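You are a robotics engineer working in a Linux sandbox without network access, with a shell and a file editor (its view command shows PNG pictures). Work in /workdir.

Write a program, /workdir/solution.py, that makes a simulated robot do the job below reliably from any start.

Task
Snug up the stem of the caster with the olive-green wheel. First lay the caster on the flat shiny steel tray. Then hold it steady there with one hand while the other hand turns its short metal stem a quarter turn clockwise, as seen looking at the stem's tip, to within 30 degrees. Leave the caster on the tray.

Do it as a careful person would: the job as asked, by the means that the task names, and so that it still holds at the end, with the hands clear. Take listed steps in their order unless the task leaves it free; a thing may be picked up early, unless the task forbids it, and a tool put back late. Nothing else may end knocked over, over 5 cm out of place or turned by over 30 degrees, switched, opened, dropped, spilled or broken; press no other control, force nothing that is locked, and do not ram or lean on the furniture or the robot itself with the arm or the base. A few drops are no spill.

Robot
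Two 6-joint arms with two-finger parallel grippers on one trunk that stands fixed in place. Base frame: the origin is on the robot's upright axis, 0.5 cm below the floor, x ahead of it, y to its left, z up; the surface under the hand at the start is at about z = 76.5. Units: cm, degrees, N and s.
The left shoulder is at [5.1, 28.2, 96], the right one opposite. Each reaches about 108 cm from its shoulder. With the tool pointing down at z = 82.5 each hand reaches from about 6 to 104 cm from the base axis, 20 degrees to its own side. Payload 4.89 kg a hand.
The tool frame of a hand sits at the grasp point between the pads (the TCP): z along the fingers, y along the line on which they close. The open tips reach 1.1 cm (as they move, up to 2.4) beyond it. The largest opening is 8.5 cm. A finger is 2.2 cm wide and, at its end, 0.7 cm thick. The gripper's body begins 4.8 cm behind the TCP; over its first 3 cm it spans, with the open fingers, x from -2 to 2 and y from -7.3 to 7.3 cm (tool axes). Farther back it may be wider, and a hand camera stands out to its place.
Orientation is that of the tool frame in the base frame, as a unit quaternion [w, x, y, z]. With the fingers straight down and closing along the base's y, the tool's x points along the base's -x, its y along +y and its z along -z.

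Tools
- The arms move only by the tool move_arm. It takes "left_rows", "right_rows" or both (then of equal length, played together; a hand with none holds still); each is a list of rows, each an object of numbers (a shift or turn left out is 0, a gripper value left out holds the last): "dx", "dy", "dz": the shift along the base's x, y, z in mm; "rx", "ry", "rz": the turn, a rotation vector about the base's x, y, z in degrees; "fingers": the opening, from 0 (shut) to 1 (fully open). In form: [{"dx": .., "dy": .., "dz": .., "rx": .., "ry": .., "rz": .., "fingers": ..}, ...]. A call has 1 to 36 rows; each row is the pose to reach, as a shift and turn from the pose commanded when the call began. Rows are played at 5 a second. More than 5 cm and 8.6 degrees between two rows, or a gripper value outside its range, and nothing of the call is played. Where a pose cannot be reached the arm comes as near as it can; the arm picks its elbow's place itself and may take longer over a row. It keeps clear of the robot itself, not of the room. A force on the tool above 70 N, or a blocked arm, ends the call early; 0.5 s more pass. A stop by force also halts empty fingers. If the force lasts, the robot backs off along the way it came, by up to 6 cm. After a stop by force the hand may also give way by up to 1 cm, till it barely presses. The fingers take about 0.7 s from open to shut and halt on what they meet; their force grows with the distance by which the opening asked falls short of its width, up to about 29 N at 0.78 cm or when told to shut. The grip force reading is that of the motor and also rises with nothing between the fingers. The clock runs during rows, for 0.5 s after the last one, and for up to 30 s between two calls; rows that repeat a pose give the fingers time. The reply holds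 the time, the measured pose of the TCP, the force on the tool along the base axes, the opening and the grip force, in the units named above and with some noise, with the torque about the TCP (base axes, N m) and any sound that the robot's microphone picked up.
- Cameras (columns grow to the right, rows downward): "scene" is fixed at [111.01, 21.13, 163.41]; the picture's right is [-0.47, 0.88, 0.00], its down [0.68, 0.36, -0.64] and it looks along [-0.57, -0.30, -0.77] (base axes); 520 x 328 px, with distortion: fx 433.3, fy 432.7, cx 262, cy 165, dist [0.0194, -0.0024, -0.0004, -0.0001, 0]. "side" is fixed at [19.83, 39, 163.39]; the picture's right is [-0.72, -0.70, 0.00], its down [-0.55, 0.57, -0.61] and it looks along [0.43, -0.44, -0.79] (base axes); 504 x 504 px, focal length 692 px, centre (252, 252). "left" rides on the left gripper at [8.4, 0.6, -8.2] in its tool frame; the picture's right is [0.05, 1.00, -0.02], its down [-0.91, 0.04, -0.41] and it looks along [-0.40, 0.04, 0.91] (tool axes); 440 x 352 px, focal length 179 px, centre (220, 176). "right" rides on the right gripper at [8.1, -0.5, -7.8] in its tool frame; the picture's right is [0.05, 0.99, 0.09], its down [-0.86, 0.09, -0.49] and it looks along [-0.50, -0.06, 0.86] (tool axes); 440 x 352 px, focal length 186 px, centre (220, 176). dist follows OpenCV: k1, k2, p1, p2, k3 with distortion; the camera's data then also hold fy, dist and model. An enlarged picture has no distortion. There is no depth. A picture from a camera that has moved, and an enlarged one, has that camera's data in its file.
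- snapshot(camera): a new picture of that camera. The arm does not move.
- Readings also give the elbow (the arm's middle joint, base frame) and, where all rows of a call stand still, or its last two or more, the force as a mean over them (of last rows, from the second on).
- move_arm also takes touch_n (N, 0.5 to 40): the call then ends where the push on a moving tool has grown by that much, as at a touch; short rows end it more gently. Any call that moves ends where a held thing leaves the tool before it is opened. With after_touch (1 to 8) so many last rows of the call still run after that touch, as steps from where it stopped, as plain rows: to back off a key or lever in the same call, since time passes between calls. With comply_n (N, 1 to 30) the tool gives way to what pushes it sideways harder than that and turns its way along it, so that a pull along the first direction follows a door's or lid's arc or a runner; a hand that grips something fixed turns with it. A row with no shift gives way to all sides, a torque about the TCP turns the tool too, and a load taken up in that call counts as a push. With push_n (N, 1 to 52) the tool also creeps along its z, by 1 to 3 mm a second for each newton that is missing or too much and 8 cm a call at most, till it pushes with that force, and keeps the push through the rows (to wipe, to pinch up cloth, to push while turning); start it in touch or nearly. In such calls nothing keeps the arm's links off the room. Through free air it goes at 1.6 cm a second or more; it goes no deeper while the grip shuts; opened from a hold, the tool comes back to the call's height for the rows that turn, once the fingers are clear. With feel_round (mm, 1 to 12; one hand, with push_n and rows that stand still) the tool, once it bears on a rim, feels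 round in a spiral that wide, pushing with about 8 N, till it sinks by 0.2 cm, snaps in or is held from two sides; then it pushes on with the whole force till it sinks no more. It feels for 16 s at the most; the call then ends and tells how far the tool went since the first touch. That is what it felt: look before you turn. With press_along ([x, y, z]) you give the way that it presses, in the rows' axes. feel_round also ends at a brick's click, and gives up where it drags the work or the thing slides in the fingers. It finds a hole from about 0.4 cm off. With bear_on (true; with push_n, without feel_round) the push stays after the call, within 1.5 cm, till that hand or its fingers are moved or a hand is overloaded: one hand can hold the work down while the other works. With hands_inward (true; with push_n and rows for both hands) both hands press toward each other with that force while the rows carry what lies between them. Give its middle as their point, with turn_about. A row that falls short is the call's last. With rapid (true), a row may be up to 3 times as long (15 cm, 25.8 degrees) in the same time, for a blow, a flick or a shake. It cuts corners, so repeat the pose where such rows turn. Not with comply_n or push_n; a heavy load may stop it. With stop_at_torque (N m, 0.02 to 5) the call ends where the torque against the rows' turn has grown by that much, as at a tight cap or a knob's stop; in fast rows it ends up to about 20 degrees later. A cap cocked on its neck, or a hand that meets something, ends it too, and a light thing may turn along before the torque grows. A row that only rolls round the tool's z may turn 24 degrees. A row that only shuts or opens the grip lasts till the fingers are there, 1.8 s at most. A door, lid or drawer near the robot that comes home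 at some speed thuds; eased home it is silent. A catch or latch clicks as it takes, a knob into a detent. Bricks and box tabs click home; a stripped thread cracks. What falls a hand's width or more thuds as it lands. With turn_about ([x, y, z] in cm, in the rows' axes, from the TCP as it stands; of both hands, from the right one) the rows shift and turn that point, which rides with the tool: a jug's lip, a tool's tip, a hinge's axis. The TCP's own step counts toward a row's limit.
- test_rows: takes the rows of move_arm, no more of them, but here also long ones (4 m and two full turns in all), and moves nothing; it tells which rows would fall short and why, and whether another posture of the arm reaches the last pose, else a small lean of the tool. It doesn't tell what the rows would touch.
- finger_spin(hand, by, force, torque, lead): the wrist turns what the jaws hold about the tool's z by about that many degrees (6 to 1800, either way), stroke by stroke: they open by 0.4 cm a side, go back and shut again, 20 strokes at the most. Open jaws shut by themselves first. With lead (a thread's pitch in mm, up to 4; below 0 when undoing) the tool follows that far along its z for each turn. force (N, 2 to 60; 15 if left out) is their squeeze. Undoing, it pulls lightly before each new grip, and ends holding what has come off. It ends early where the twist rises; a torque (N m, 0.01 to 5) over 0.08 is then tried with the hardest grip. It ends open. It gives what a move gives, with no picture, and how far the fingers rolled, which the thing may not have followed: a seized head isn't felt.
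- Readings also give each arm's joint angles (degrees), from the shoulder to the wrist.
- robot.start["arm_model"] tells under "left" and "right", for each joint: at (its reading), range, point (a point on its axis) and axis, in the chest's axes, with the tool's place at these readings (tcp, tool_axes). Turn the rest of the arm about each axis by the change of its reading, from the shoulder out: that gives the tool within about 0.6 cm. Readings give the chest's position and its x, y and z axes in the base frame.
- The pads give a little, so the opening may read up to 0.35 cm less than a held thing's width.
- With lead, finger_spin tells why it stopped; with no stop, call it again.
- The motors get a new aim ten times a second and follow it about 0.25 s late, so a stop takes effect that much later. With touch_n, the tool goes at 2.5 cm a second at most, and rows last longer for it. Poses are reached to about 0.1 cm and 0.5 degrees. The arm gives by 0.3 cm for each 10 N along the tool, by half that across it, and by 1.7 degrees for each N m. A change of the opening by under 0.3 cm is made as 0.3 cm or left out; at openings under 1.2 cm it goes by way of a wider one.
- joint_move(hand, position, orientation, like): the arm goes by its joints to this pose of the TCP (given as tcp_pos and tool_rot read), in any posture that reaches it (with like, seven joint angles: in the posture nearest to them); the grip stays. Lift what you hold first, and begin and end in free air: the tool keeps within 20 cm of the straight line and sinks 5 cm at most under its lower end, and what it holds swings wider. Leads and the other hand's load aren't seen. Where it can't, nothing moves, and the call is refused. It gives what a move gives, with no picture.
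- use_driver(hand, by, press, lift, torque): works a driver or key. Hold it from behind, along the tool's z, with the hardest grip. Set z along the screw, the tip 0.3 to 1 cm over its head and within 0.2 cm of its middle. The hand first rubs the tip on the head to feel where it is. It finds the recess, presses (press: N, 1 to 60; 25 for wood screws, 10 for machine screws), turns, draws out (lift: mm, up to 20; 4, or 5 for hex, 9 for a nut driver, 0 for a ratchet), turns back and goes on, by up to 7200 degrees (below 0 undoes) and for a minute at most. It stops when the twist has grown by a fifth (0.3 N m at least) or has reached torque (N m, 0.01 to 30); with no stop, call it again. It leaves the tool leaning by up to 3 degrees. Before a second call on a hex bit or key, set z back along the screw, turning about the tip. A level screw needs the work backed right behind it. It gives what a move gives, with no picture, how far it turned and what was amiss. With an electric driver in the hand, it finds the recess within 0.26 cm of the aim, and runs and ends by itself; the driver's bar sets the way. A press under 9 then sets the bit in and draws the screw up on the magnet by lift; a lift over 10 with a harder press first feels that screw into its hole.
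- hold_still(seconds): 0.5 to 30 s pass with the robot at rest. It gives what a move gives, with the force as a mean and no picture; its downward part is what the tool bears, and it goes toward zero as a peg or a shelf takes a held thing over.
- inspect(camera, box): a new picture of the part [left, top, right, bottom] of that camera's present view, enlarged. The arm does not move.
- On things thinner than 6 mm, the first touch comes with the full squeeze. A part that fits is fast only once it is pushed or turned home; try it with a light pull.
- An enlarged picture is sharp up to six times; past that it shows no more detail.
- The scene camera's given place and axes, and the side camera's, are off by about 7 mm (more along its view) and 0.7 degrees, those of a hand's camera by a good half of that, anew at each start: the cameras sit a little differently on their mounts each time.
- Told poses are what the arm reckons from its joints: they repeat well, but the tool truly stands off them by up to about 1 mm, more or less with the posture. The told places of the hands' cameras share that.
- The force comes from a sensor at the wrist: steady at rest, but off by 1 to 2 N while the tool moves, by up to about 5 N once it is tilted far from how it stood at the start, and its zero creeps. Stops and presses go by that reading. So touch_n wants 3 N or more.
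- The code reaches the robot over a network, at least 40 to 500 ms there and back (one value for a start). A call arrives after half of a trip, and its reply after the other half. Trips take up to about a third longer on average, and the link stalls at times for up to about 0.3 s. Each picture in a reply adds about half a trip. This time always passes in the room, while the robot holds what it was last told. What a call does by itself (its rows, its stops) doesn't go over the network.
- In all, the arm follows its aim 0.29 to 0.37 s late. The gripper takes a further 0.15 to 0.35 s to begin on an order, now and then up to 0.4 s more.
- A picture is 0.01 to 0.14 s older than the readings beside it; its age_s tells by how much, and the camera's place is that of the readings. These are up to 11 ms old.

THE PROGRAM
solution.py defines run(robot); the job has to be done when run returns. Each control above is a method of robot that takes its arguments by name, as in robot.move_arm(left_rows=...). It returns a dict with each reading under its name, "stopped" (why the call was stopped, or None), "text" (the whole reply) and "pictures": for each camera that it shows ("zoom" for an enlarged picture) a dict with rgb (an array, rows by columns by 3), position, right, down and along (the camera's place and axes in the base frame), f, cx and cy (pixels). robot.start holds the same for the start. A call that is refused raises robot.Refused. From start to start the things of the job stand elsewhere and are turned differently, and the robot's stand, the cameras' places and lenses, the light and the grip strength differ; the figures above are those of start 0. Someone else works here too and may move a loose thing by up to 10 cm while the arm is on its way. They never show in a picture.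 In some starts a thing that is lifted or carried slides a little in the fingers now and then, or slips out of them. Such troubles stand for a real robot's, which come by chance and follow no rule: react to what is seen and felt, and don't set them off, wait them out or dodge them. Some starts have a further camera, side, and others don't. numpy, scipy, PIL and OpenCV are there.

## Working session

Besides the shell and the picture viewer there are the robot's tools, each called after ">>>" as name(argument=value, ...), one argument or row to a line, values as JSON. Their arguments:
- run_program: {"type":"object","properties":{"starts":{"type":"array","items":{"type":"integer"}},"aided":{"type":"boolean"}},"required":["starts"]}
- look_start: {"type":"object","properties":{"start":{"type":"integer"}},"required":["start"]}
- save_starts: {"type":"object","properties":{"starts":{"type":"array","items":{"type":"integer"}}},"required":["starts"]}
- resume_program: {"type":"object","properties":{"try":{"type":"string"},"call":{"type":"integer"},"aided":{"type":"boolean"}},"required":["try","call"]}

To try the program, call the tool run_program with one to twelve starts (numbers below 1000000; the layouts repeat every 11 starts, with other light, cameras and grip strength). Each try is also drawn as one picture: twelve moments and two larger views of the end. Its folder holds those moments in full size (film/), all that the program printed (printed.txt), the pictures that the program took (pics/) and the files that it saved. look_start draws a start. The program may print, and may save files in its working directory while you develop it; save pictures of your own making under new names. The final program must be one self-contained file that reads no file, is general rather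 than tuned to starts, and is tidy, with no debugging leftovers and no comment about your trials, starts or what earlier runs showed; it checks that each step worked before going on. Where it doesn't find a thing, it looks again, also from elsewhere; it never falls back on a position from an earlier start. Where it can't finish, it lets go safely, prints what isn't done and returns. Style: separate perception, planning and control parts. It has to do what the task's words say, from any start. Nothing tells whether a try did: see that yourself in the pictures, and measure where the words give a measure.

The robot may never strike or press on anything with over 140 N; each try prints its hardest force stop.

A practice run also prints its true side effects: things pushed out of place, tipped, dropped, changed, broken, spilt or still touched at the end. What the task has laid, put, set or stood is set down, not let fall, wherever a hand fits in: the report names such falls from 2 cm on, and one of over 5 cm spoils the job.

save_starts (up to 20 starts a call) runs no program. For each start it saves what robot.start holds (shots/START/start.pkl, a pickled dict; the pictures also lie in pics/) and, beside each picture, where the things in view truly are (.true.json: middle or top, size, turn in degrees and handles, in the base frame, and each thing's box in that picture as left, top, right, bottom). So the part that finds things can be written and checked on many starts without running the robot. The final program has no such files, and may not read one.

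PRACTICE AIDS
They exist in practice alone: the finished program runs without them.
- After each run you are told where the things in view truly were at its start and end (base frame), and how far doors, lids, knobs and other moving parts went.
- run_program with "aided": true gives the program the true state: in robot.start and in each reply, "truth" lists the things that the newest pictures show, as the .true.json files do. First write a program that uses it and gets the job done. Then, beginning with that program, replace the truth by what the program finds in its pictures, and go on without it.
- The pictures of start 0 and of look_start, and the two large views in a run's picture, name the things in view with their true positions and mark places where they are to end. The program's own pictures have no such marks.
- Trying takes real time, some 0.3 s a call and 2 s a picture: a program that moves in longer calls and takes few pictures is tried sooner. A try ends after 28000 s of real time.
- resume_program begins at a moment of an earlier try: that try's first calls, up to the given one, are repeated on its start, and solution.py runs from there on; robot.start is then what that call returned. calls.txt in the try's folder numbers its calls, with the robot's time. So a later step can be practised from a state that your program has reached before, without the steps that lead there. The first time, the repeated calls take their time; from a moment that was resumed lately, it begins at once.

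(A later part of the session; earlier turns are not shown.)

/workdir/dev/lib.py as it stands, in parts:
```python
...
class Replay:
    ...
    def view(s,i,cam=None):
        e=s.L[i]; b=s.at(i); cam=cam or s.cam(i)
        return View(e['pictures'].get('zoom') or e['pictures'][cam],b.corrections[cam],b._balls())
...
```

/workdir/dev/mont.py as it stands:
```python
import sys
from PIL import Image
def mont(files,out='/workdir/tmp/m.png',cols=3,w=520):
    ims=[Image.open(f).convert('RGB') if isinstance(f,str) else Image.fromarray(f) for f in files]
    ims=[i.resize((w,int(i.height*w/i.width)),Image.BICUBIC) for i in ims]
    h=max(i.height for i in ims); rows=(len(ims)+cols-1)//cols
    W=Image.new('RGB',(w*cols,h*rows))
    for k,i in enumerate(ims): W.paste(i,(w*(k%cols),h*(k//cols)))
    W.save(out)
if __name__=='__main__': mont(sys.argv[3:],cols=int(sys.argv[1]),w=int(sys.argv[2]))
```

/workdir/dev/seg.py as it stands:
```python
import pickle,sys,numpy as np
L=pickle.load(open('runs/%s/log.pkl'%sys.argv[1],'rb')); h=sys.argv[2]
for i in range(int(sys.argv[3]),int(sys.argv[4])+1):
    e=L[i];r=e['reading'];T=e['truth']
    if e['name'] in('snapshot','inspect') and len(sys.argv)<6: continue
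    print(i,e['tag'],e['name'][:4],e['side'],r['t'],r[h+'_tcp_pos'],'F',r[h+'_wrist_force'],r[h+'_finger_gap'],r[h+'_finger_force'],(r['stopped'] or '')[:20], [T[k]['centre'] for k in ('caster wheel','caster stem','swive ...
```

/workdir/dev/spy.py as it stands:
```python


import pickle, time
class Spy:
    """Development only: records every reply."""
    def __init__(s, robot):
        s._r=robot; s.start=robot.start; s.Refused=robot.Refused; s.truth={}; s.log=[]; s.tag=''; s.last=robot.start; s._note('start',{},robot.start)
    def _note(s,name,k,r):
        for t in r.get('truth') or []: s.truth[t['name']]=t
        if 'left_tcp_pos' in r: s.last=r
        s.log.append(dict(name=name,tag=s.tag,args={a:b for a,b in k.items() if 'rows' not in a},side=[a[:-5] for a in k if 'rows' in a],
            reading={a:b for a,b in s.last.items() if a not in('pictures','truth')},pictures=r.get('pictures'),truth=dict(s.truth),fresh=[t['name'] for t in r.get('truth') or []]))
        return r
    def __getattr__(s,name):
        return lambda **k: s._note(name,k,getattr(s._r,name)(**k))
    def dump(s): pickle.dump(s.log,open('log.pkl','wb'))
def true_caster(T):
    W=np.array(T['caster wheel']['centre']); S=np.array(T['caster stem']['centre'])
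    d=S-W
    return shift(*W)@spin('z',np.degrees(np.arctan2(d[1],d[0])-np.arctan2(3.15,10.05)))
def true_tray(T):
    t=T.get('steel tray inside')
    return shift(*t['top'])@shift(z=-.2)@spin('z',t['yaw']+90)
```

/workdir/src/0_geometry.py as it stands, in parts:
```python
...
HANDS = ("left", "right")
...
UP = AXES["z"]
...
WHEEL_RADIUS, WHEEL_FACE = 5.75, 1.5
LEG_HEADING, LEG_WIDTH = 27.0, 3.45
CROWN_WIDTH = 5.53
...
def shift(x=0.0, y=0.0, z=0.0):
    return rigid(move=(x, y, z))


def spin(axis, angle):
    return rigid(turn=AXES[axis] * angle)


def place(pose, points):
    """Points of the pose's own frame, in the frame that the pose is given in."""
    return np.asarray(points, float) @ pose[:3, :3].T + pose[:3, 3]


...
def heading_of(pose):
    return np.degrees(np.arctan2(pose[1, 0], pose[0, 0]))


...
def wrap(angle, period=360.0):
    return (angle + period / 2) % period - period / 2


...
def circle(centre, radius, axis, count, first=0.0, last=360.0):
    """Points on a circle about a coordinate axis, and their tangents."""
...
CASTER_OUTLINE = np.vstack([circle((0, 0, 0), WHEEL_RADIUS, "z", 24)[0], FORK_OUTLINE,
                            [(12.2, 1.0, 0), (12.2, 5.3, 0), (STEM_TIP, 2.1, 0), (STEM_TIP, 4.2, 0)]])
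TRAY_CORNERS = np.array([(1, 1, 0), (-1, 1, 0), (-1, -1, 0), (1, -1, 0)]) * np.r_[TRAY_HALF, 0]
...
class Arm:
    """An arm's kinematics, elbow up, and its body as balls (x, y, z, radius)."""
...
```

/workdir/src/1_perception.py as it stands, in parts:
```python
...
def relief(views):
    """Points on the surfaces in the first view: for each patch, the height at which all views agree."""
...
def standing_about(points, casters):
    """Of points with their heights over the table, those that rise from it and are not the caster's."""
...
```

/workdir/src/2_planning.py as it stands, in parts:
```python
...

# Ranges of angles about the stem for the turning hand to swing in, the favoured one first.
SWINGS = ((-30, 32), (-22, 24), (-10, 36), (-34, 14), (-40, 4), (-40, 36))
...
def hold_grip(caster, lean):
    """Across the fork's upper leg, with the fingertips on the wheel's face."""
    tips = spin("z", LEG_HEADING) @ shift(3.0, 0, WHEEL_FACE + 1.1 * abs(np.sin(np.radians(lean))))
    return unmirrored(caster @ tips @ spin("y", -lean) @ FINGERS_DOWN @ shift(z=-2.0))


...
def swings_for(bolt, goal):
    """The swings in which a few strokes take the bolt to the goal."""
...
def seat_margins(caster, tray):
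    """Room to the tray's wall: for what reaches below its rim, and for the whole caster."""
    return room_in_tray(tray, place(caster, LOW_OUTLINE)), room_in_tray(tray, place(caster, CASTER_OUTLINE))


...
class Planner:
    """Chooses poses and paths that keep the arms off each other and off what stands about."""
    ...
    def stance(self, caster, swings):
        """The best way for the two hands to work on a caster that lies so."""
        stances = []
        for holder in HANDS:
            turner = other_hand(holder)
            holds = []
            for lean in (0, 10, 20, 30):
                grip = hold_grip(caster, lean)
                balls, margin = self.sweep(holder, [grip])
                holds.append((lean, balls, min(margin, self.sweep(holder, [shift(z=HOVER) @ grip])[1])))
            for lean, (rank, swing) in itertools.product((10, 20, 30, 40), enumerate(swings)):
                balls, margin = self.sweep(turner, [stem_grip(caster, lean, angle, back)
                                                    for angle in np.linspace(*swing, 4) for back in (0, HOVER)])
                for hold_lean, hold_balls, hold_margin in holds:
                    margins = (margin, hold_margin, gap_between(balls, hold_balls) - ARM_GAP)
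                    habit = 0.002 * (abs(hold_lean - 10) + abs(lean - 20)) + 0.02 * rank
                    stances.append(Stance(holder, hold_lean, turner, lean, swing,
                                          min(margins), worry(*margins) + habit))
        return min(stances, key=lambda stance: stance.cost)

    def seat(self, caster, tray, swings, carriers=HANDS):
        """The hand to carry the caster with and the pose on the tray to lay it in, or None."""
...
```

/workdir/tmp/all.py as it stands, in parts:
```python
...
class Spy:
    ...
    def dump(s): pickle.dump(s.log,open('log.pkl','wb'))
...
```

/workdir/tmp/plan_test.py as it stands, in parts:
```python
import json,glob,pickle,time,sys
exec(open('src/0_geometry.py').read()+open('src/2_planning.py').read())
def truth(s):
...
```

```bash
cd /workdir && sed -n '/^111 /,/^192 /p' runs/012_start22/trace.txt | cut -c1-120; python3 dev/seg.py 012_start22 right 113 119 | cut -c1-230
```

```text
111   measure tray_shape 0.4 (0.65 <77.0 -11.8 76.79 h33 t0>) 
111 t282 examine_tray -> None 
111 t282 lies_on -> True 
111 t282 _stance_on_tray -> (right 0 left 40 (-34 14) 1.22 0.52) 
115 t298 spot_caster -> (0.68 <82.3 -8.3 80.10 h-177 t1>) 
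116   measure caster_shape 0.62 (0.78 <82.3 -8.3 80.11 h-177 t1>) 
117 t302 fingers right -> 5.44 
119 t309 FOLLOW right -> False 
120 t310 fingers right -> 3.52 
120 t310 hold -> True 
123   measure caster_shape 0.45 (0.65 <82.7 -8.7 80.06 h177 t0>) 
123 t318 measure_bolt -> -1.00 
123 t318 sight_stem left -> True 
125 t323 fingers left -> 5.47 
127 t329 fingers left -> 4.35 
129 t336 fingers left -> 5.29 
130 t338 _stroke -> None 
133   measure caster_shape 0.45 (0.65 <82.7 -8.7 80.01 h178 t1>) 
133 t342 measure_bolt -> 28.00 
133 t342 sight_stem left -> True 
135 t347 fingers left -> 4.17 
137 t353 fingers left -> 2.01 
139 t362 fingers left -> 2.96 
140 t364 _stroke -> None 
143   measure caster_shape 0.45 (0.66 <82.6 -8.7 79.98 h178 t2>) 
143 t368 measure_bolt -> -90.00 
143 t368 sight_stem left -> True 
143 t368 turn_stem -> True 
146 t378 fingers right -> 5.53 
148 t382 release -> None 
150 t385 spot_caster -> (0.70 <82.0 -7.5 80.14 h178 t1>) 
151   measure caster_shape 0.62 (0.79 <82.0 -7.5 80.18 h177 t0>) 
154   measure tray_shape 0.4 (0.76 <77.0 -11.7 76.81 h33 t0>) 
154 t395 examine_tray -> None 
154 t395 lies_on -> False 
154 t395 lies_on -> False 
154 t395 _stance_on_tray -> None 
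154 t395 _seat -> (left <82.4 -8.2 80.01 h-177 t0>) [23s]
157 t430 spot_caster -> (0.54 <82.0 -7.5 80.10 h178 t0>) 
158   measure caster_shape 0.62 (0.81 <82.0 -7.5 80.08 h178 t0>) 
160   measure caster_shape 0.58 (0.74 <82.0 -7.5 80.12 h178 t0>) 
162 t441 fingers left -> 5.64 
164 t445 _load -> 8.10 
165   measure caster_shape 0.58 (0.77 <82.0 -7.5 83.53 h177 t1>) 
165 t445 take -> True 
167 t450 _load -> 9.20 
168   measure caster_shape 0.58 (0.76 <82.4 -8.3 83.48 h-178 t0>) 
168 t450 carry -> True 
169   measure tray_shape 0.4 (0.66 <77.0 -11.8 76.87 h33 t0>) 
171 t455 _load -> 8.20 
172   measure caster_shape 0.58 (0.77 <82.5 -8.3 81.55 h-178 t0>) 
174 t459 _load -> 9.10 
175   measure caster_shape 0.58 (0.76 <82.4 -8.2 80.22 h-177 t1>) 
175 t459 set_down -> None 
176 t462 _load -> 9.30 
178 t465 _load -> 7.90 
180 t468 _load -> 4.10 
182 t471 _load -> -3.40 
185 t479 let_go -> None 
187 t481 spot_caster -> (0.67 <82.4 -8.3 80.15 h-177 t1>) 
188   measure caster_shape 0.62 (0.81 <82.4 -8.3 80.17 h-177 t1>) 
188 t481 measure_bolt -> -89.00 
190   measure tray_shape 0.4 (0.64 <77.0 -11.8 76.79 h33 t0>) 
190 t490 examine_tray -> None 
190 t490 lies_on -> True 
190 t490 _stance_on_tray -> (right 0 left 40 (-34 14) 1.22 0.52) 
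194 t506 spot_caster -> (0.69 <82.4 -8.2 80.15 h-177 t2>) 
195   measure caster_shape 0.62 (0.79 <82.4 -8.3 80.15 h-177 t0>) 
196 t510 fingers right -> 5.44 
198 t517 FOLLOW right -> False 
199 t519 fingers right -> 3.52 
199 t519 hold -> True 
202   measure caster_shape 0.45 (0.67 <82.8 -8.7 80.07 h178 t0>) 
202 t526 measure_bolt -> -88.00 
202 t526 sight_stem left -> True 
202 t526 turn_stem -> True 
205 t537 fingers right -> 5.44 
207 t541 release -> None 
209 t543 spot_caster -> (0.70 <81.9 -7.0 80.15 h178 t1>) 
210   measure caster_shape 0.62 (0.81 <81.9 -7.0 80.18 h178 t0>) 
213   measure tray_shape 0.4 (0.72 <77.0 -11.7 76.78 h33 t0>) 
213 t554 examine_tray -> None 
213 t554 lies_on -> False 
213 t554 lies_on -> False 
213 t554 _stance_on_tray -> None 
213 t554 _seat -> (left <82.4 -8.3 79.98 h-177 t0>) [23s]
216 t590 spot_caster -> (0.53 <81.9 -7.0 80.11 h178 t0>) 
217   measure caster_shape 0.62 (0.82 <81.9 -7.0 80.09 h178 t0>) 
219   measure caster_shape 0.58 (0.75 <81.9 -7.0 80.12 h178 t0>) 
221 t601 fingers left -> 5.64 
223 t605 _load -> 9.20 
224   measure caster_shape 0.58 (0.76 <81.9 -7.0 83.39 h178 t0>) 
224 t605 take -> True 
226 t610 _load -> 8.70 
227   measure caster_shape 0.58 (0.77 <82.4 -8.3 83.53 h-178 t0>) 
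227 t610 carry -> True 
228   measure tray_shape 0.4 (0.65 <77.0 -11.7 76.84 h33 t0>) 
230 t615 _load -> 8.60 
231   measure caster_shape 0.58 (0.77 <82.4 -8.3 81.46 h-177 t0>) 
233 t619 _load -> 7.80 
234   measure caster_shape 0.58 (0.77 <82.4 -8.3 80.32 h-177 t0>) 
234 t619 set_down -> None 
235 t621 _load -> 7.70 
237 t624 _load -> 8.70 
239 t628 _load -> 4.30 
241 t631 _load -> -2.20 
244 t638 let_go -> None 
246 t641 spot_caster -> (0.64 <82.3 -8.4 80.14 h-178 t0>) 
247   measure caster_shape 0.62 (0.80 <82.4 -8.4 80.14 h-178 t1>) 
247 t641 measure_bolt -> -89.00 
249   measure tray_shape 0.4 (0.65 <77.0 -11.8 76.79 h33 t0>) 
249 t649 examine_tray -> None 
249 t649 lies_on -> True 
249 t649 _stance_on_tray -> (right 0 left 40 (-34 14) 1.22 0.53) 
253 t666 spot_caster -> (0.65 <82.4 -8.3 80.16 h-177 t2>) 
254   measure caster_shape 0.62 (0.79 <82.4 -8.3 80.16 h-177 t0>) 
255 t670 fingers right -> 5.44 
257 t676 FOLLOW right -> False 
258 t679 fingers right -> 3.52 
258 t679 hold -> True 
261   measure caster_shape 0.45 (0.68 <82.8 -8.7 80.07 h178 t0>) 
261 t687 measure_bolt -> -88.00 
261 t687 sight_stem left -> True 
261 t687 turn_stem -> True 
264 t697 fingers right -> 5.44 
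266 t702 release -> None 
268 t704 spot_caster -> (0.66 <81.8 -6.9 80.15 h178 t1>) 
269   measure caster_shape 0.62 (0.81 <81.8 -6.9 80.18 h178 t0>) 
272   measure tray_shape 0.4 (0.71 <77.0 -11.7 76.79 h33 t0>) 
272 t715 examine_tray -> None 
272 t715 lies_on -> False 
Not done: the stem is not turned a quarter turn (the stem would not turn as it should).
113 hold move ['right'] 292.9 [64.0, -23.99, 99.74] F [-0.9, -0.2, -0.6] 8.52 0.1  [[82.3, -8.3, 80.1], [72.5, -12.0, 80.1], [78.9, -10.9, 80.1]] 21.0 0.0
114 hold move ['right'] 298.2 [79.7, -9.87, 89.61] F [-0.6, 0.0, -0.2] 8.52 0.2  [[82.3, -8.3, 80.1], [72.5, -12.0, 80.1], [78.9, -10.9, 80.1]] 21.0 0.0
117 hold move ['right'] 302.0 [79.7, -9.88, 89.61] F [-0.6, 0.0, -0.2] 5.44 0.1  [[82.3, -8.3, 80.1], [72.5, -12.0, 80.1], [78.9, -10.9, 80.1]] 21.0 0.0
118 hold move ['right'] 306.1 [79.72, -9.72, 84.66] F [-0.2, -0.4, -0.2] 5.41 0.0  [[82.3, -8.3, 80.1], [72.5, -12.0, 80.1], [78.9, -10.9, 80.1]] 21.0 0.0
119 hold move ['right'] 308.6 [79.74, -9.71, 83.73] F [0.1, -0.8, 0.7] 5.44 0.4 stopped in row 9 (ri [[82.3, -8.3, 80.1], [72.5, -12.0, 80.1], [78.9, -10.9, 80.1]] 20.9 0.0
```

```bash
cd /workdir && python3 dev/seg.py 012_start23 left 65 72 | cut -c1-230;  python3 dev/seg.py 012_start23 left 86 97 | cut -c1-230; python3 dev/seg.py 012_start21 left 60 67 | cut -c1-230; python3 dev/seg.py 012_start32 left 82 88 | cut -c1-230
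```

```text
65 carry move ['left'] 196.2 [54.06, 14.76, 82.56] F [0.1, -0.4, -8.4] 5.68 27.3  [[48.9, 8.7, 82.6], [56.7, 15.7, 82.7], [51.1, 12.3, 82.7]] 4.0 -0.0
66 _load hold [] 197.6 [54.06, 14.76, 82.56] F [-0.1, -0.7, -8.5] 5.68 26.9  [[48.9, 8.7, 82.6], [56.7, 15.7, 82.7], [51.1, 12.3, 82.7]] 4.0 -0.0
68 carry move ['left'] 200.5 [54.42, 14.64, 82.51] F [0.1, -0.6, -0.2] 5.8 0.1 stopped in row 3 (le [[48.1, 9.7, 78.4], [57.2, 15.0, 79.3], [51.0, 12.9, 78.8]] -1.2 -11.8
69 _load hold [] 202.0 [54.42, 14.66, 82.8] F [0.5, -1.1, 6.9] 5.04 26.8  [[48.2, 9.6, 78.5], [56.9, 15.3, 79.4], [50.9, 12.9, 78.8]] -0.8 -12.7
70 _load hold [] 203.4 [54.42, 14.66, 82.81] F [0.2, -1.0, 7.3] 5.04 26.0  [[48.2, 9.6, 78.5], [56.9, 15.3, 79.4], [50.9, 12.9, 78.8]] -0.8 -12.7
71 let_go move ['left'] 206.1 [54.45, 14.63, 82.8] F [0.2, -0.2, 0.4] 7.39 0.0  [[48.2, 9.5, 78.4], [57.0, 15.3, 79.3], [51.0, 12.8, 78.8]] -1.2 -12.8
72 let_go move ['left'] 208.2 [54.35, 14.67, 85.59] F [0.0, 0.1, -0.4] 7.39 0.0  [[48.2, 9.5, 78.4], [57.0, 15.3, 79.3], [51.0, 12.8, 78.8]] -1.2 -12.8
86 take move ['left'] 248.7 [54.23, 14.76, 78.95] F [-0.2, -0.2, 0.7] 5.68 27.2  [[48.2, 9.5, 78.4], [57.0, 15.3, 79.3], [51.0, 12.8, 78.8]] -1.1 -12.8
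87 take move ['left'] 252.4 [54.26, 14.71, 82.76] F [0.2, -0.1, -8.9] 5.68 27.0  [[48.2, 9.5, 82.3], [57.0, 15.2, 83.2], [51.0, 12.8, 82.6]] -1.1 -12.8
88 _load hold [] 253.8 [54.26, 14.71, 82.76] F [0.2, -0.2, -8.9] 5.68 27.3  [[48.2, 9.5, 82.3], [57.0, 15.2, 83.2], [51.0, 12.8, 82.6]] -1.1 -12.8
90 carry move ['left'] 256.7 [54.21, 14.74, 82.69] F [0.4, 0.1, -8.5] 5.52 27.7 stopped in row 4 (le [[48.5, 9.5, 80.3], [56.9, 15.2, 83.1], [51.2, 12.8, 81.3]] -2.5 -12.5
91 _load hold [] 258.1 [54.2, 14.72, 82.71] F [0.2, 0.1, -8.4] 5.52 27.7  [[48.5, 9.5, 80.3], [56.9, 15.1, 83.1], [51.1, 12.8, 81.3]] -2.5 -12.5
93 carry move ['left'] 263.7 [58.78, 13.76, 82.91] F [0.0, -0.3, -8.3] 5.52 27.3  [[50.8, 12.2, 82.6], [61.3, 12.7, 82.6], [54.9, 13.7, 82.6]] -2.5 -12.4
94 _load hold [] 265.1 [58.78, 13.77, 82.92] F [-0.3, -0.5, -8.7] 5.52 27.4  [[50.8, 12.2, 82.6], [61.3, 12.7, 82.6], [54.9, 13.7, 82.6]] -2.5 -12.4
96 carry move ['left'] 269.6 [61.85, 12.69, 82.92] F [-0.6, -0.6, -8.6] 5.52 27.0  [[54.1, 15.0, 82.6], [63.6, 10.6, 82.6], [58.4, 14.4, 82.6]] -2.5 -12.4
97 _load hold [] 271.0 [61.85, 12.69, 82.93] F [-0.8, -0.4, -8.9] 5.52 27.0  [[54.1, 15.0, 82.6], [63.6, 10.6, 82.6], [58.4, 14.4, 82.6]] -2.5 -12.4
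60 take move ['left'] 165.7 [43.9, 8.1, 83.27] F [-0.2, -0.3, -8.6] 5.57 20.0  [[49.0, 1.9, 83.3], [43.5, 10.9, 83.3], [45.7, 4.8, 83.3]] 0.1 0.0
61 _load hold [] 166.8 [43.9, 8.1, 83.27] F [0.2, -0.3, -8.7] 5.57 19.9  [[49.0, 1.9, 83.3], [43.5, 10.9, 83.3], [45.7, 4.8, 83.3]] 0.1 0.0
63 carry move ['left'] 169.1 [44.84, 8.17, 83.47] F [0.2, -0.3, -8.4] 5.51 18.3 stopped in row 4 (le [[49.1, 1.7, 81.3], [44.8, 10.9, 83.8], [46.3, 4.8, 82.2]] -0.0 0.4
64 _load hold [] 170.2 [44.81, 8.17, 83.43] F [-0.1, 0.3, -8.5] 5.51 18.8  [[49.0, 1.6, 81.2], [44.8, 10.9, 83.7], [46.2, 4.8, 82.2]] -0.0 0.4
66 carry move ['left'] 174.6 [49.27, 8.52, 83.73] F [-0.2, -0.4, -9.8] 5.51 18.2  [[49.9, 0.4, 83.3], [50.5, 10.9, 83.4], [48.9, 4.6, 83.4]] -0.0 0.4
67 _load hold [] 175.6 [49.27, 8.51, 83.79] F [-0.2, -0.8, -9.3] 5.51 17.9  [[49.9, 0.4, 83.4], [50.5, 10.9, 83.4], [48.9, 4.6, 83.4]] -0.0 0.4
82 _load hold [] 221.5 [69.19, -5.73, 82.46] F [-0.5, 0.3, -8.2] 5.52 32.6  [[67.5, 2.1, 82.2], [68.2, -8.4, 82.2], [69.0, -1.9, 82.2]] 9.7 0.1
84 carry move ['left'] 224.7 [69.64, -6.57, 82.53] F [-0.6, -0.3, -8.5] 5.52 32.8 stopped in row 8 (le [[70.6, 1.5, 81.5], [67.9, -8.7, 82.1], [70.8, -2.8, 81.7]] 9.5 0.2
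85 _load hold [] 225.9 [69.64, -6.57, 82.53] F [-0.5, -0.2, -8.1] 5.52 33.1  [[70.6, 1.5, 81.5], [67.9, -8.7, 82.1], [70.8, -2.8, 81.7]] 9.5 0.2
87 carry move ['left'] 229.3 [69.93, -7.1, 82.79] F [-0.9, 0.0, -8.1] 5.52 32.4  [[73.2, 0.4, 82.1], [67.7, -8.6, 82.2], [72.1, -3.8, 82.1]] 9.5 0.2
88 _load hold [] 230.6 [69.93, -7.1, 82.8] F [-0.8, 0.4, -8.3] 5.52 32.7  [[73.2, 0.4, 82.1], [67.7, -8.6, 82.2], [72.1, -3.8, 82.1]] 9.5 0.2
```

```bash
cd /workdir && python3 dev/seg.py 012_start22 right 120 121 | cut -c1-230; python3 dev/seg.py 012_start22 right 141 149 | cut -c1-230;  python3 dev/seg.py 012_start22 right 262 267 | cut -c1-230; cat > dev/holds.py <<'E'
import pickle,sys,re,numpy as np
def cp(e):
    T=e['truth']; C=np.array(T['swivel caster']['centre']); return C,T['swivel caster']['yaw']
for run in sys.argv[1:]:
    L=pickle.load(open(run+'/log.pkl','rb'))
    st=[l for l in open(run+'/trace.txt') if 'stance_on_tray -> (' in l][0].split('(')[1].split()
    h=st[0]
    i=[k for k,e in enumerate(L) if e['tag']=='turn_stem'][0]-1
    r=[k for k,e in enumerate(L) if e['tag']=='release']; j=r[0]; k=j
    while L[k+1]['tag']=='release': k+=1
    def d(a,b):
        (A,ya),(B,yb)=cp(L[a]),cp(L[b]); t=np.radians(ya+90); R=np.array([[np.cos(t),np.sin(t)],[-np.sin(t),np.cos(t)]])
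        return '%s %+d'%((R@(B-A)[:2]).round(1),yb-ya)
    print(run[5:],st[:2],'grip',d(i-1,i),'gap',L[i]['reading'][h+'_finger_gap'],'Fz',L[j]['reading'][h+'_wrist_force'][2],'->',L[j+1]['reading'][h+'_wrist_force'][2],'turning',d(i,j),'release',d(j,k))
E
python3 dev/holds.py runs/011_* runs/012_*
```

```text
120 hold move ['right'] 310.5 [79.72, -9.69, 83.98] F [-0.8, -0.6, 5.4] 3.52 32.1  [[82.6, -8.7, 80.1], [72.4, -11.4, 80.1], [78.9, -11.0, 80.1]] 29.2 0.0
121 turn_stem move ['left'] 316.4 [79.72, -9.69, 83.98] F [-0.8, -0.5, 5.5] 3.52 31.9  [[82.6, -8.7, 80.1], [72.4, -11.4, 80.1], [78.9, -11.0, 80.1]] 29.2 0.0
141 turn_stem move ['left'] 365.6 [79.76, -9.71, 83.98] F [0.2, -0.9, 5.2] 3.52 31.9  [[82.6, -8.7, 80.1], [72.5, -11.5, 80.1], [79.0, -11.0, 80.1]] 29.2 -90.8
142 turn_stem move ['left'] 367.7 [79.75, -9.71, 83.98] F [0.2, -0.8, 5.2] 3.52 31.9  [[82.6, -8.7, 80.1], [72.5, -11.5, 80.1], [79.0, -11.0, 80.1]] 29.2 -90.8
144 release move ['left'] 374.4 [79.75, -9.71, 83.98] F [0.2, -0.7, 5.2] 3.52 31.7  [[82.6, -8.7, 80.1], [72.5, -11.5, 80.1], [78.9, -11.0, 80.1]] 29.2 -90.8
145 release move ['right'] 376.3 [79.75, -9.71, 83.98] F [-0.9, 0.0, -3.0] 3.52 32.2  [[82.6, -8.7, 80.1], [72.5, -11.5, 80.1], [78.9, -11.0, 80.1]] 29.2 -90.8
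146 release move ['right'] 378.1 [79.73, -9.6, 84.28] F [-0.2, 3.0, 0.3] 5.53 1.8  [[82.0, -7.7, 80.2], [71.9, -10.4, 80.2], [78.4, -9.9, 80.1]] 28.8 -90.8
147 release move ['right'] 380.2 [79.75, -9.75, 88.68] F [0.7, 0.0, -0.6] 5.47 0.0  [[82.0, -7.5, 80.1], [71.8, -10.3, 80.1], [78.3, -9.8, 80.1]] 28.8 -90.8
148 release move ['right'] 382.3 [79.75, -9.75, 88.67] F [0.6, 0.1, -0.4] 8.52 0.1  [[82.0, -7.5, 80.1], [71.8, -10.3, 80.1], [78.3, -9.8, 80.1]] 28.8 -90.8
149  move ['right'] 384.6 [73.68, -11.93, 95.66] F [-0.8, -0.2, -1.3] 8.52 0.1  [[82.0, -7.5, 80.1], [71.8, -10.3, 80.1], [78.3, -9.8, 80.1]] 28.8 -90.8
262 release move ['left'] 693.7 [79.75, -9.76, 84.0] F [-0.6, -0.8, 5.1] 3.52 31.9  [[82.7, -8.7, 80.1], [72.6, -11.5, 80.1], [79.1, -11.0, 80.1]] 44.1 -90.7
263 release move ['right'] 695.5 [79.75, -9.76, 84.0] F [0.0, -0.3, -3.4] 3.52 31.0  [[82.7, -8.7, 80.1], [72.6, -11.5, 80.1], [79.1, -11.0, 80.1]] 44.1 -90.7
264 release move ['right'] 697.4 [79.77, -9.77, 84.01] F [0.5, -0.5, -6.8] 5.44 0.1  [[82.2, -7.7, 80.2], [72.1, -10.5, 80.4], [78.5, -10.0, 80.1]] 44.1 -90.7
265 release move ['right'] 699.5 [79.69, -9.78, 88.93] F [0.5, -0.4, -0.5] 5.47 0.0  [[81.8, -6.9, 80.1], [71.7, -9.8, 80.1], [78.1, -9.2, 80.1]] 44.4 -90.8
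266 release move ['right'] 701.6 [79.69, -9.78, 88.92] F [0.2, -0.6, -0.5] 8.48 0.0  [[81.8, -6.9, 80.1], [71.7, -9.8, 80.1], [78.1, -9.2, 80.1]] 44.4 -90.8
267  move ['right'] 703.9 [73.94, -11.97, 95.72] F [0.3, -0.3, -0.7] 8.48 0.1  [[81.8, -6.9, 80.1], [71.7, -9.8, 80.1], [78.1, -9.2, 80.1]] 44.4 -90.8
011_start1 ['left', '10'] grip [-0.   0.2] -6 gap 3.52 Fz 6.0 -> 3.9 turning [0. 0.] +1 release [0. 0.] +0
011_start16 ['right', '10'] grip [-0.   0.1] +0 gap 3.48 Fz 5.9 -> 3.8 turning [-0.1  0. ] +0 release [0. 0.] +0
011_start20 ['right', '10'] grip [0. 0.] +1 gap 3.51 Fz 7.4 -> 4.2 turning [-0.1  0.1] +0 release [0. 0.] +0
011_start3 ['right', '10'] grip [0.  0.1] -5 gap 3.52 Fz 5.6 -> 3.7 turning [-0.1  0. ] +0 release [0. 0.] +0
011_start4 ['right', '10'] grip [-0.1  0. ] +1 gap 3.48 Fz 5.8 -> 3.1 turning [0. 0.] +0 release [0. 0.] +0
011_start5 ['right', '20'] grip [0. 0.] +1 gap 3.39 Fz 5.2 -> 3.3 turning [-0.1  0. ] +0 release [0. 0.] +0
011_start7 ['right', '0'] grip [-0.1  0.1] -1 gap 3.48 Fz 6.1 -> 3.9 turning [0. 0.] +0 release [ 0.4 -0.8] +1
011_start8 ['left', '30'] grip [-0.   0.1] -4 gap 3.4 Fz 4.5 -> 1.8 turning [-0.   0.1] +2 release [0. 0.] +1
012_start21 ['left', '20'] grip [-0.   0.1] -5 gap 3.48 Fz 4.8 -> -6.9 turning [-0.  -0.1] +1 release [0. 0.] +0
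012_start22 ['right', '0'] grip [0.  0.1] -6 gap 3.52 Fz 5.2 -> -3.0 turning [0. 0.] +0 release [ 0.7 -1.2] +0
012_start23 ['left', '10'] grip [-0.   0.2] -6 gap 3.53 Fz 6.4 -> -3.0 turning [0. 0.] +1 release [0. 0.] +0
012_start24 ['left', '20'] grip [0.  0.1] -5 gap 3.48 Fz 6.1 -> -5.3 turning [-0.1 -0. ] +1 release [0.1 0. ] +0
012_start25 ['left', '20'] grip [-0.1  0.2] -5 gap 3.48 Fz 6.7 -> -1.4 turning [0. 0.] +1 release [0.1 0. ] +1
012_start26 ['right', '10'] grip [-0.1  0.1] -4 gap 3.52 Fz 5.4 -> -2.8 turning [0. 0.] +0 release [-0.1  0. ] +0
012_start27 ['right', '20'] grip [-0.2  0.1] +2 gap 3.4 Fz 6.5 -> -2.5 turning [0. 0.] +1 release [0.  0.1] +0
012_start28 ['right', '10'] grip [-0.1  0.1] +2 gap 3.48 Fz 6.5 -> -2.0 turning [0. 0.] +0 release [0.1 0.1] +0
012_start29 ['right', '10'] grip [-0.   0.1] -5 gap 3.49 Fz 6.7 -> -2.2 turning [ 0.1 -0. ] +0 release [0. 0.] +0
012_start30 ['left', '30'] grip [-0.1  0.2] -3 gap 3.39 Fz 5.6 -> -2.2 turning [0. 0.] +1 release [0. 0.] +0
012_start31 ['right', '20'] grip [0.  0.1] +0 gap 3.41 Fz 6.9 -> -3.2 turning [0. 0.] +0 release [0. 0.] +0
012_start32 ['left', '30'] grip [-0.   0.1] -4 gap 3.4 Fz 6.1 -> -2.4 turning [0. 0.] +2 release [0.  0.1] +1
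```

```bash
cd /workdir && cat dev/lib.py | head -40; cat > dev/scenes.py <<'E'
# caches arms, table, clutter, caster and tray of logged runs
import sys,pickle,os,re
exec(open('dev/lib.py').read())
for run in sys.argv[1:]:
    out='tmp/scene_%s.pkl'%os.path.basename(run)
    if os.path.exists(out): continue
    R=Replay(run); idx=[i for i,e in enumerate(R.L) if e['tag']=='survey' and e['name']=='snapshot'][:12]
    S=[relief([R.view(i) for i in idx[k:k+3]]) for k in range(0,12,3)]; S=[p for p in S if len(p)>2000]
    T={}
    for e in R.L[:52]: T.update(e['truth'])
    W=np.array(T['caster wheel']['centre']); d=np.array(T['caster stem']['centre'])-W
    c=shift(*W)@spin('z',np.degrees(np.arctan2(d[1],d[0])-np.arctan2(3.15,10.05)))
    t=T['steel tray inside']; tr=shift(*t['top'])@shift(z=-.2)@spin('z',t['yaw']+90)
    cl=standing_about(np.vstack([p-np.median(p[:,2])*UP for p in S]),[c])
    r=R.L[0]['reading']
    pickle.dump(dict(model=r['arm_model'],chest=r['chest position'],caster=c,tray=tr,clutter=cl),open(out,'wb'))
E
time python3 dev/scenes.py runs/012_start2[2-9] runs/012_start3*
```

```text
import pickle,glob,sys,os,time,json
sys.path.insert(0,'/workdir/dev')
from mont import mont
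exec(compile(''.join(open(f).read() for f in sorted(glob.glob('/workdir/src/*.py'))+['/workdir/dev/spy.py']),'/workdir/tmp/all.py','exec'))
open('/workdir/tmp/all.py','w').write(''.join(open(f).read() for f in sorted(glob.glob('/workdir/src/*.py'))+['/workdir/dev/spy.py']))
class Replay:
    def __init__(s,run):
        s.L=pickle.load(open(run+'/log.pkl','rb'))
        s.start=dict(s.L[0]['reading'],pictures=s.L[0]['pictures'])
        s.body=Body(s)
    def at(s,i):
        s.body.reading=s.L[i]['reading']; return s.body
    def cam(s,i): return s.L[i]['args']['camera']
    def view(s,i,cam=None):
        e=s.L[i]; b=s.at(i); cam=cam or s.cam(i)
        return View(e['pictures'].get('zoom') or e['pictures'][cam],b.corrections[cam],b._balls())
    def find(s,tag=None,name=None,cam=None):
        return [i for i,e in enumerate(s.L) if i and e['pictures'] and tag in (None,e['tag']) and name in (None,e['name']) and cam in (None,e['args'].get('camera'))]
RUNS=['runs/007_start11','runs/007_start19']+sorted(glob.glob('runs/009_*'))
def rgb_of(v): return np.clip(np.exp(v.shade)-20,0,255).astype(np.uint8)
def draw(v,shape,pose,k=2,col=(255,0,0),im=None):
    if im is None: im=cv2.resize(rgb_of(v),None,fx=k,fy=k,interpolation=cv2.INTER_CUBIC)
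    e=shape(place(inv(pose),v.pose[:3,3])); P=place(pose,e[:,:3]); ok=v.shows(P)
    for p,o in zip(v.project(P),ok):
        if abs(p).max()<5000: cv2.circle(im,tuple(int(round(x)) for x in (p+.5)*k-.5),2 if k>1 else 1,col if o else (255,255,0),-1)
    return im
np.set_printoptions(precision=2,suppress=True,linewidth=200)
def calibrate(R):
    for h in HANDS:
        I=R.find('calib','inspect',h); V=[R.view(i) for i in I]; T=true_caster(R.L[I[0]]['truth'])
        P,E=fit(V,caster_shape,T,[.5,.5,1,.1,.1,.1],[1,.8,.6,.4,.3,.2,.15,.1,.1],[.5,.5,.5,.5,.5,.7]); R.body.corrections[h]=E
real	2m20.808s
user	2m10.776s
sys	0m9.625s
```

```bash
cd /workdir && python3 - <<'E'
p='src/0_geometry.py'; s=open(p).read()
s=s.replace("LEG_HEADING, LEG_WIDTH = 27.0, 3.45","LEG_MIDDLE, LEG_HEADING, LEG_WIDTH = (2.7, 1.36), 32.0, 3.45")
open(p,'w').write(s)
p='src/2_planning.py'; s=open(p).read()
s=s.replace('''    """Across the fork's upper leg, with the fingertips on the wheel's face."""
    tips = spin("z", LEG_HEADING) @ shift(3.0, 0, WHEEL_FACE + 1.1 * abs(np.sin(np.radians(lean))))
''','''    """Across the fork's upper leg, with the fingertips on the wheel's face."""
    tips = shift(*LEG_MIDDLE, WHEEL_FACE + 1.1 * np.sin(np.radians(lean))) @ spin("z", LEG_HEADING)
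''')
s=s.replace("for lean in (0, 10, 20, 30):","for lean in HOLD_LEANS:").replace("itertools.product((10, 20, 30, 40), enumerate(swings))","itertools.product(TURN_LEANS, enumerate(swings))")
s=s.replace('''# Ranges of angles about''','''# How far each hand may lean away from the other.  Upright fingertips could catch under the fork's leg.
HOLD_LEANS, TURN_LEANS = (10, 20, 30), (10, 20, 30, 40)

# Ranges of angles about''')
open(p,'w').write(s)
E
cat > tmp/plans.py <<'E'
import sys
exec(open('dev/lib.py').read())
exec(sys.argv[1])
for f in sorted(glob.glob('tmp/scene_*.pkl')):
    S=pickle.load(open(f,'rb')); arms={h:Arm(S['model'][h],np.array(S['chest'])) for h in HANDS}
    P=Planner(arms,S['tray'][2,3],S['clutter']+S['tray'][2,3]*UP); sw=swings_for(0,90)
    t=time.time(); r=P.seat(S['caster'],S['tray'],sw)
    if r is None: print(f,None); continue
    st=P.stance(r[1],sw)
    print(int(f[-6:-4])%11,r[0],'h%.0f'%heading_of(r[1]),'rel%.0f'%wrap(heading_of(r[1])-heading_of(S['tray']),180),np.array(seat_margins(r[1],S['tray'])),st[:5],'%.2f %.2f'%st[5:],'%.0fs'%(time.time()-t),flush=True)
E
export OMP_NUM_THREADS=1 OPENBLAS_NUM_THREADS=1; (python3 tmp/plans.py "pass" > tmp/p1.txt &  python3 tmp/plans.py "TURN_LEANS=(10,20,30,40,48)" > tmp/p2.txt; wait); cat tmp/p1.txt; echo; cat tmp/p2.txt
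```

```text
0 left h-178 rel-30 [1.16 1.05] ('right', 10, 'left', 40, (-34, 14)) 1.22 0.43 24s
1 left h-128 rel-18 [2.85 1.06] ('left', 10, 'right', 30, (-30, 32)) 3.71 0.08 10s
2 right h-178 rel-24 [2.38 1.08] ('left', 20, 'right', 30, (-22, 24)) 3.10 0.12 13s
3 left h-152 rel-6 [1.29 1.08] ('left', 30, 'right', 20, (-22, 24)) 2.20 0.20 20s
4 right h115 rel-24 [2.38 1.08] ('right', 10, 'left', 30, (-10, 36)) 2.20 0.28 11s
5 left h112 rel-30 [1.16 1.05] ('right', 20, 'left', 20, (-10, 36)) 2.80 0.16 11s
6 right h139 rel-24 [2.38 1.08] ('right', 10, 'left', 30, (-10, 36)) 2.58 0.22 10s
7 right h179 rel-6 [1.29 1.08] ('right', 10, 'left', 40, (-10, 36)) 1.22 0.45 18s
8 right h-114 rel-30 [1.16 1.05] ('left', 30, 'right', 10, (-40, 4)) 1.95 0.41 9s
9 right h9 rel-12 [2.05 1.06] ('right', 20, 'left', 20, (-10, 36)) 3.55 0.10 5s
10 left h-149 rel-12 [2.05 1.06] ('left', 10, 'right', 30, (-22, 24)) 1.68 0.26 15s

0 left h-178 rel-30 [1.16 1.05] ('right', 10, 'left', 40, (-34, 14)) 1.22 0.43 30s
1 left h-128 rel-18 [2.85 1.06] ('left', 10, 'right', 30, (-30, 32)) 3.71 0.08 12s
2 right h-178 rel-24 [2.38 1.08] ('left', 20, 'right', 30, (-22, 24)) 3.10 0.12 16s
3 left h-152 rel-6 [1.29 1.08] ('left', 30, 'right', 20, (-22, 24)) 2.20 0.20 25s
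4 right h115 rel-24 [2.38 1.08] ('right', 10, 'left', 30, (-10, 36)) 2.20 0.28 13s
5 left h112 rel-30 [1.16 1.05] ('right', 20, 'left', 20, (-10, 36)) 2.80 0.16 13s
6 right h139 rel-24 [2.38 1.08] ('right', 10, 'left', 30, (-10, 36)) 2.58 0.22 9s
7 right h179 rel-6 [1.29 1.08] ('right', 10, 'left', 40, (-10, 36)) 1.22 0.45 20s
8 right h-114 rel-30 [1.16 1.05] ('left', 30, 'right', 10, (-40, 4)) 1.95 0.41 11s
9 right h9 rel-12 [2.05 1.06] ('right', 20, 'left', 20, (-10, 36)) 3.55 0.10 7s
10 left h-149 rel-12 [2.05 1.06] ('left', 10, 'right', 30, (-22, 24)) 1.68 0.26 19s
```

```bash
cd /workdir && cat > tmp/cl.py <<'E'
exec(open('dev/lib.py').read())
ims=[]
for f in sorted(glob.glob('tmp/scene_*.pkl')):
    S=pickle.load(open(f,'rb')); im=np.zeros((110*3,140*3,3),np.uint8)+30
    px=lambda p:(int((70-p[1])*3),int((120-p[0])*3))
    C=S['clutter']; C=C[np.argsort(C[:,2])]
    col=cv2.applyColorMap(np.clip(C[:,2]*255/20,0,255).astype(np.uint8)[None],cv2.COLORMAP_JET)[0]
    for p,c in zip(C,col): cv2.circle(im,px(p),1,c.tolist(),-1)
    cv2.polylines(im,[np.array([px(p) for p in place(S['tray'],TRAY_CORNERS)])],True,(255,255,255))
    cv2.polylines(im,[cv2.convexHull(np.array([px(p) for p in place(S['caster'],CASTER_OUTLINE)]))],True,(0,255,0))
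    cv2.putText(im,f[-6:-4],(5,20),0,.7,(255,255,255)); cv2.rectangle(im,(0,0),(419,329),(99,99,99)); ims.append(im)
ims.append(ims[0]*0)
cv2.imwrite('tmp/cl.png',np.vstack([np.hstack(ims[k:k+3]) for k in range(0,12,3)]))
E
python3 tmp/cl.py
```

```text
(no output)
```

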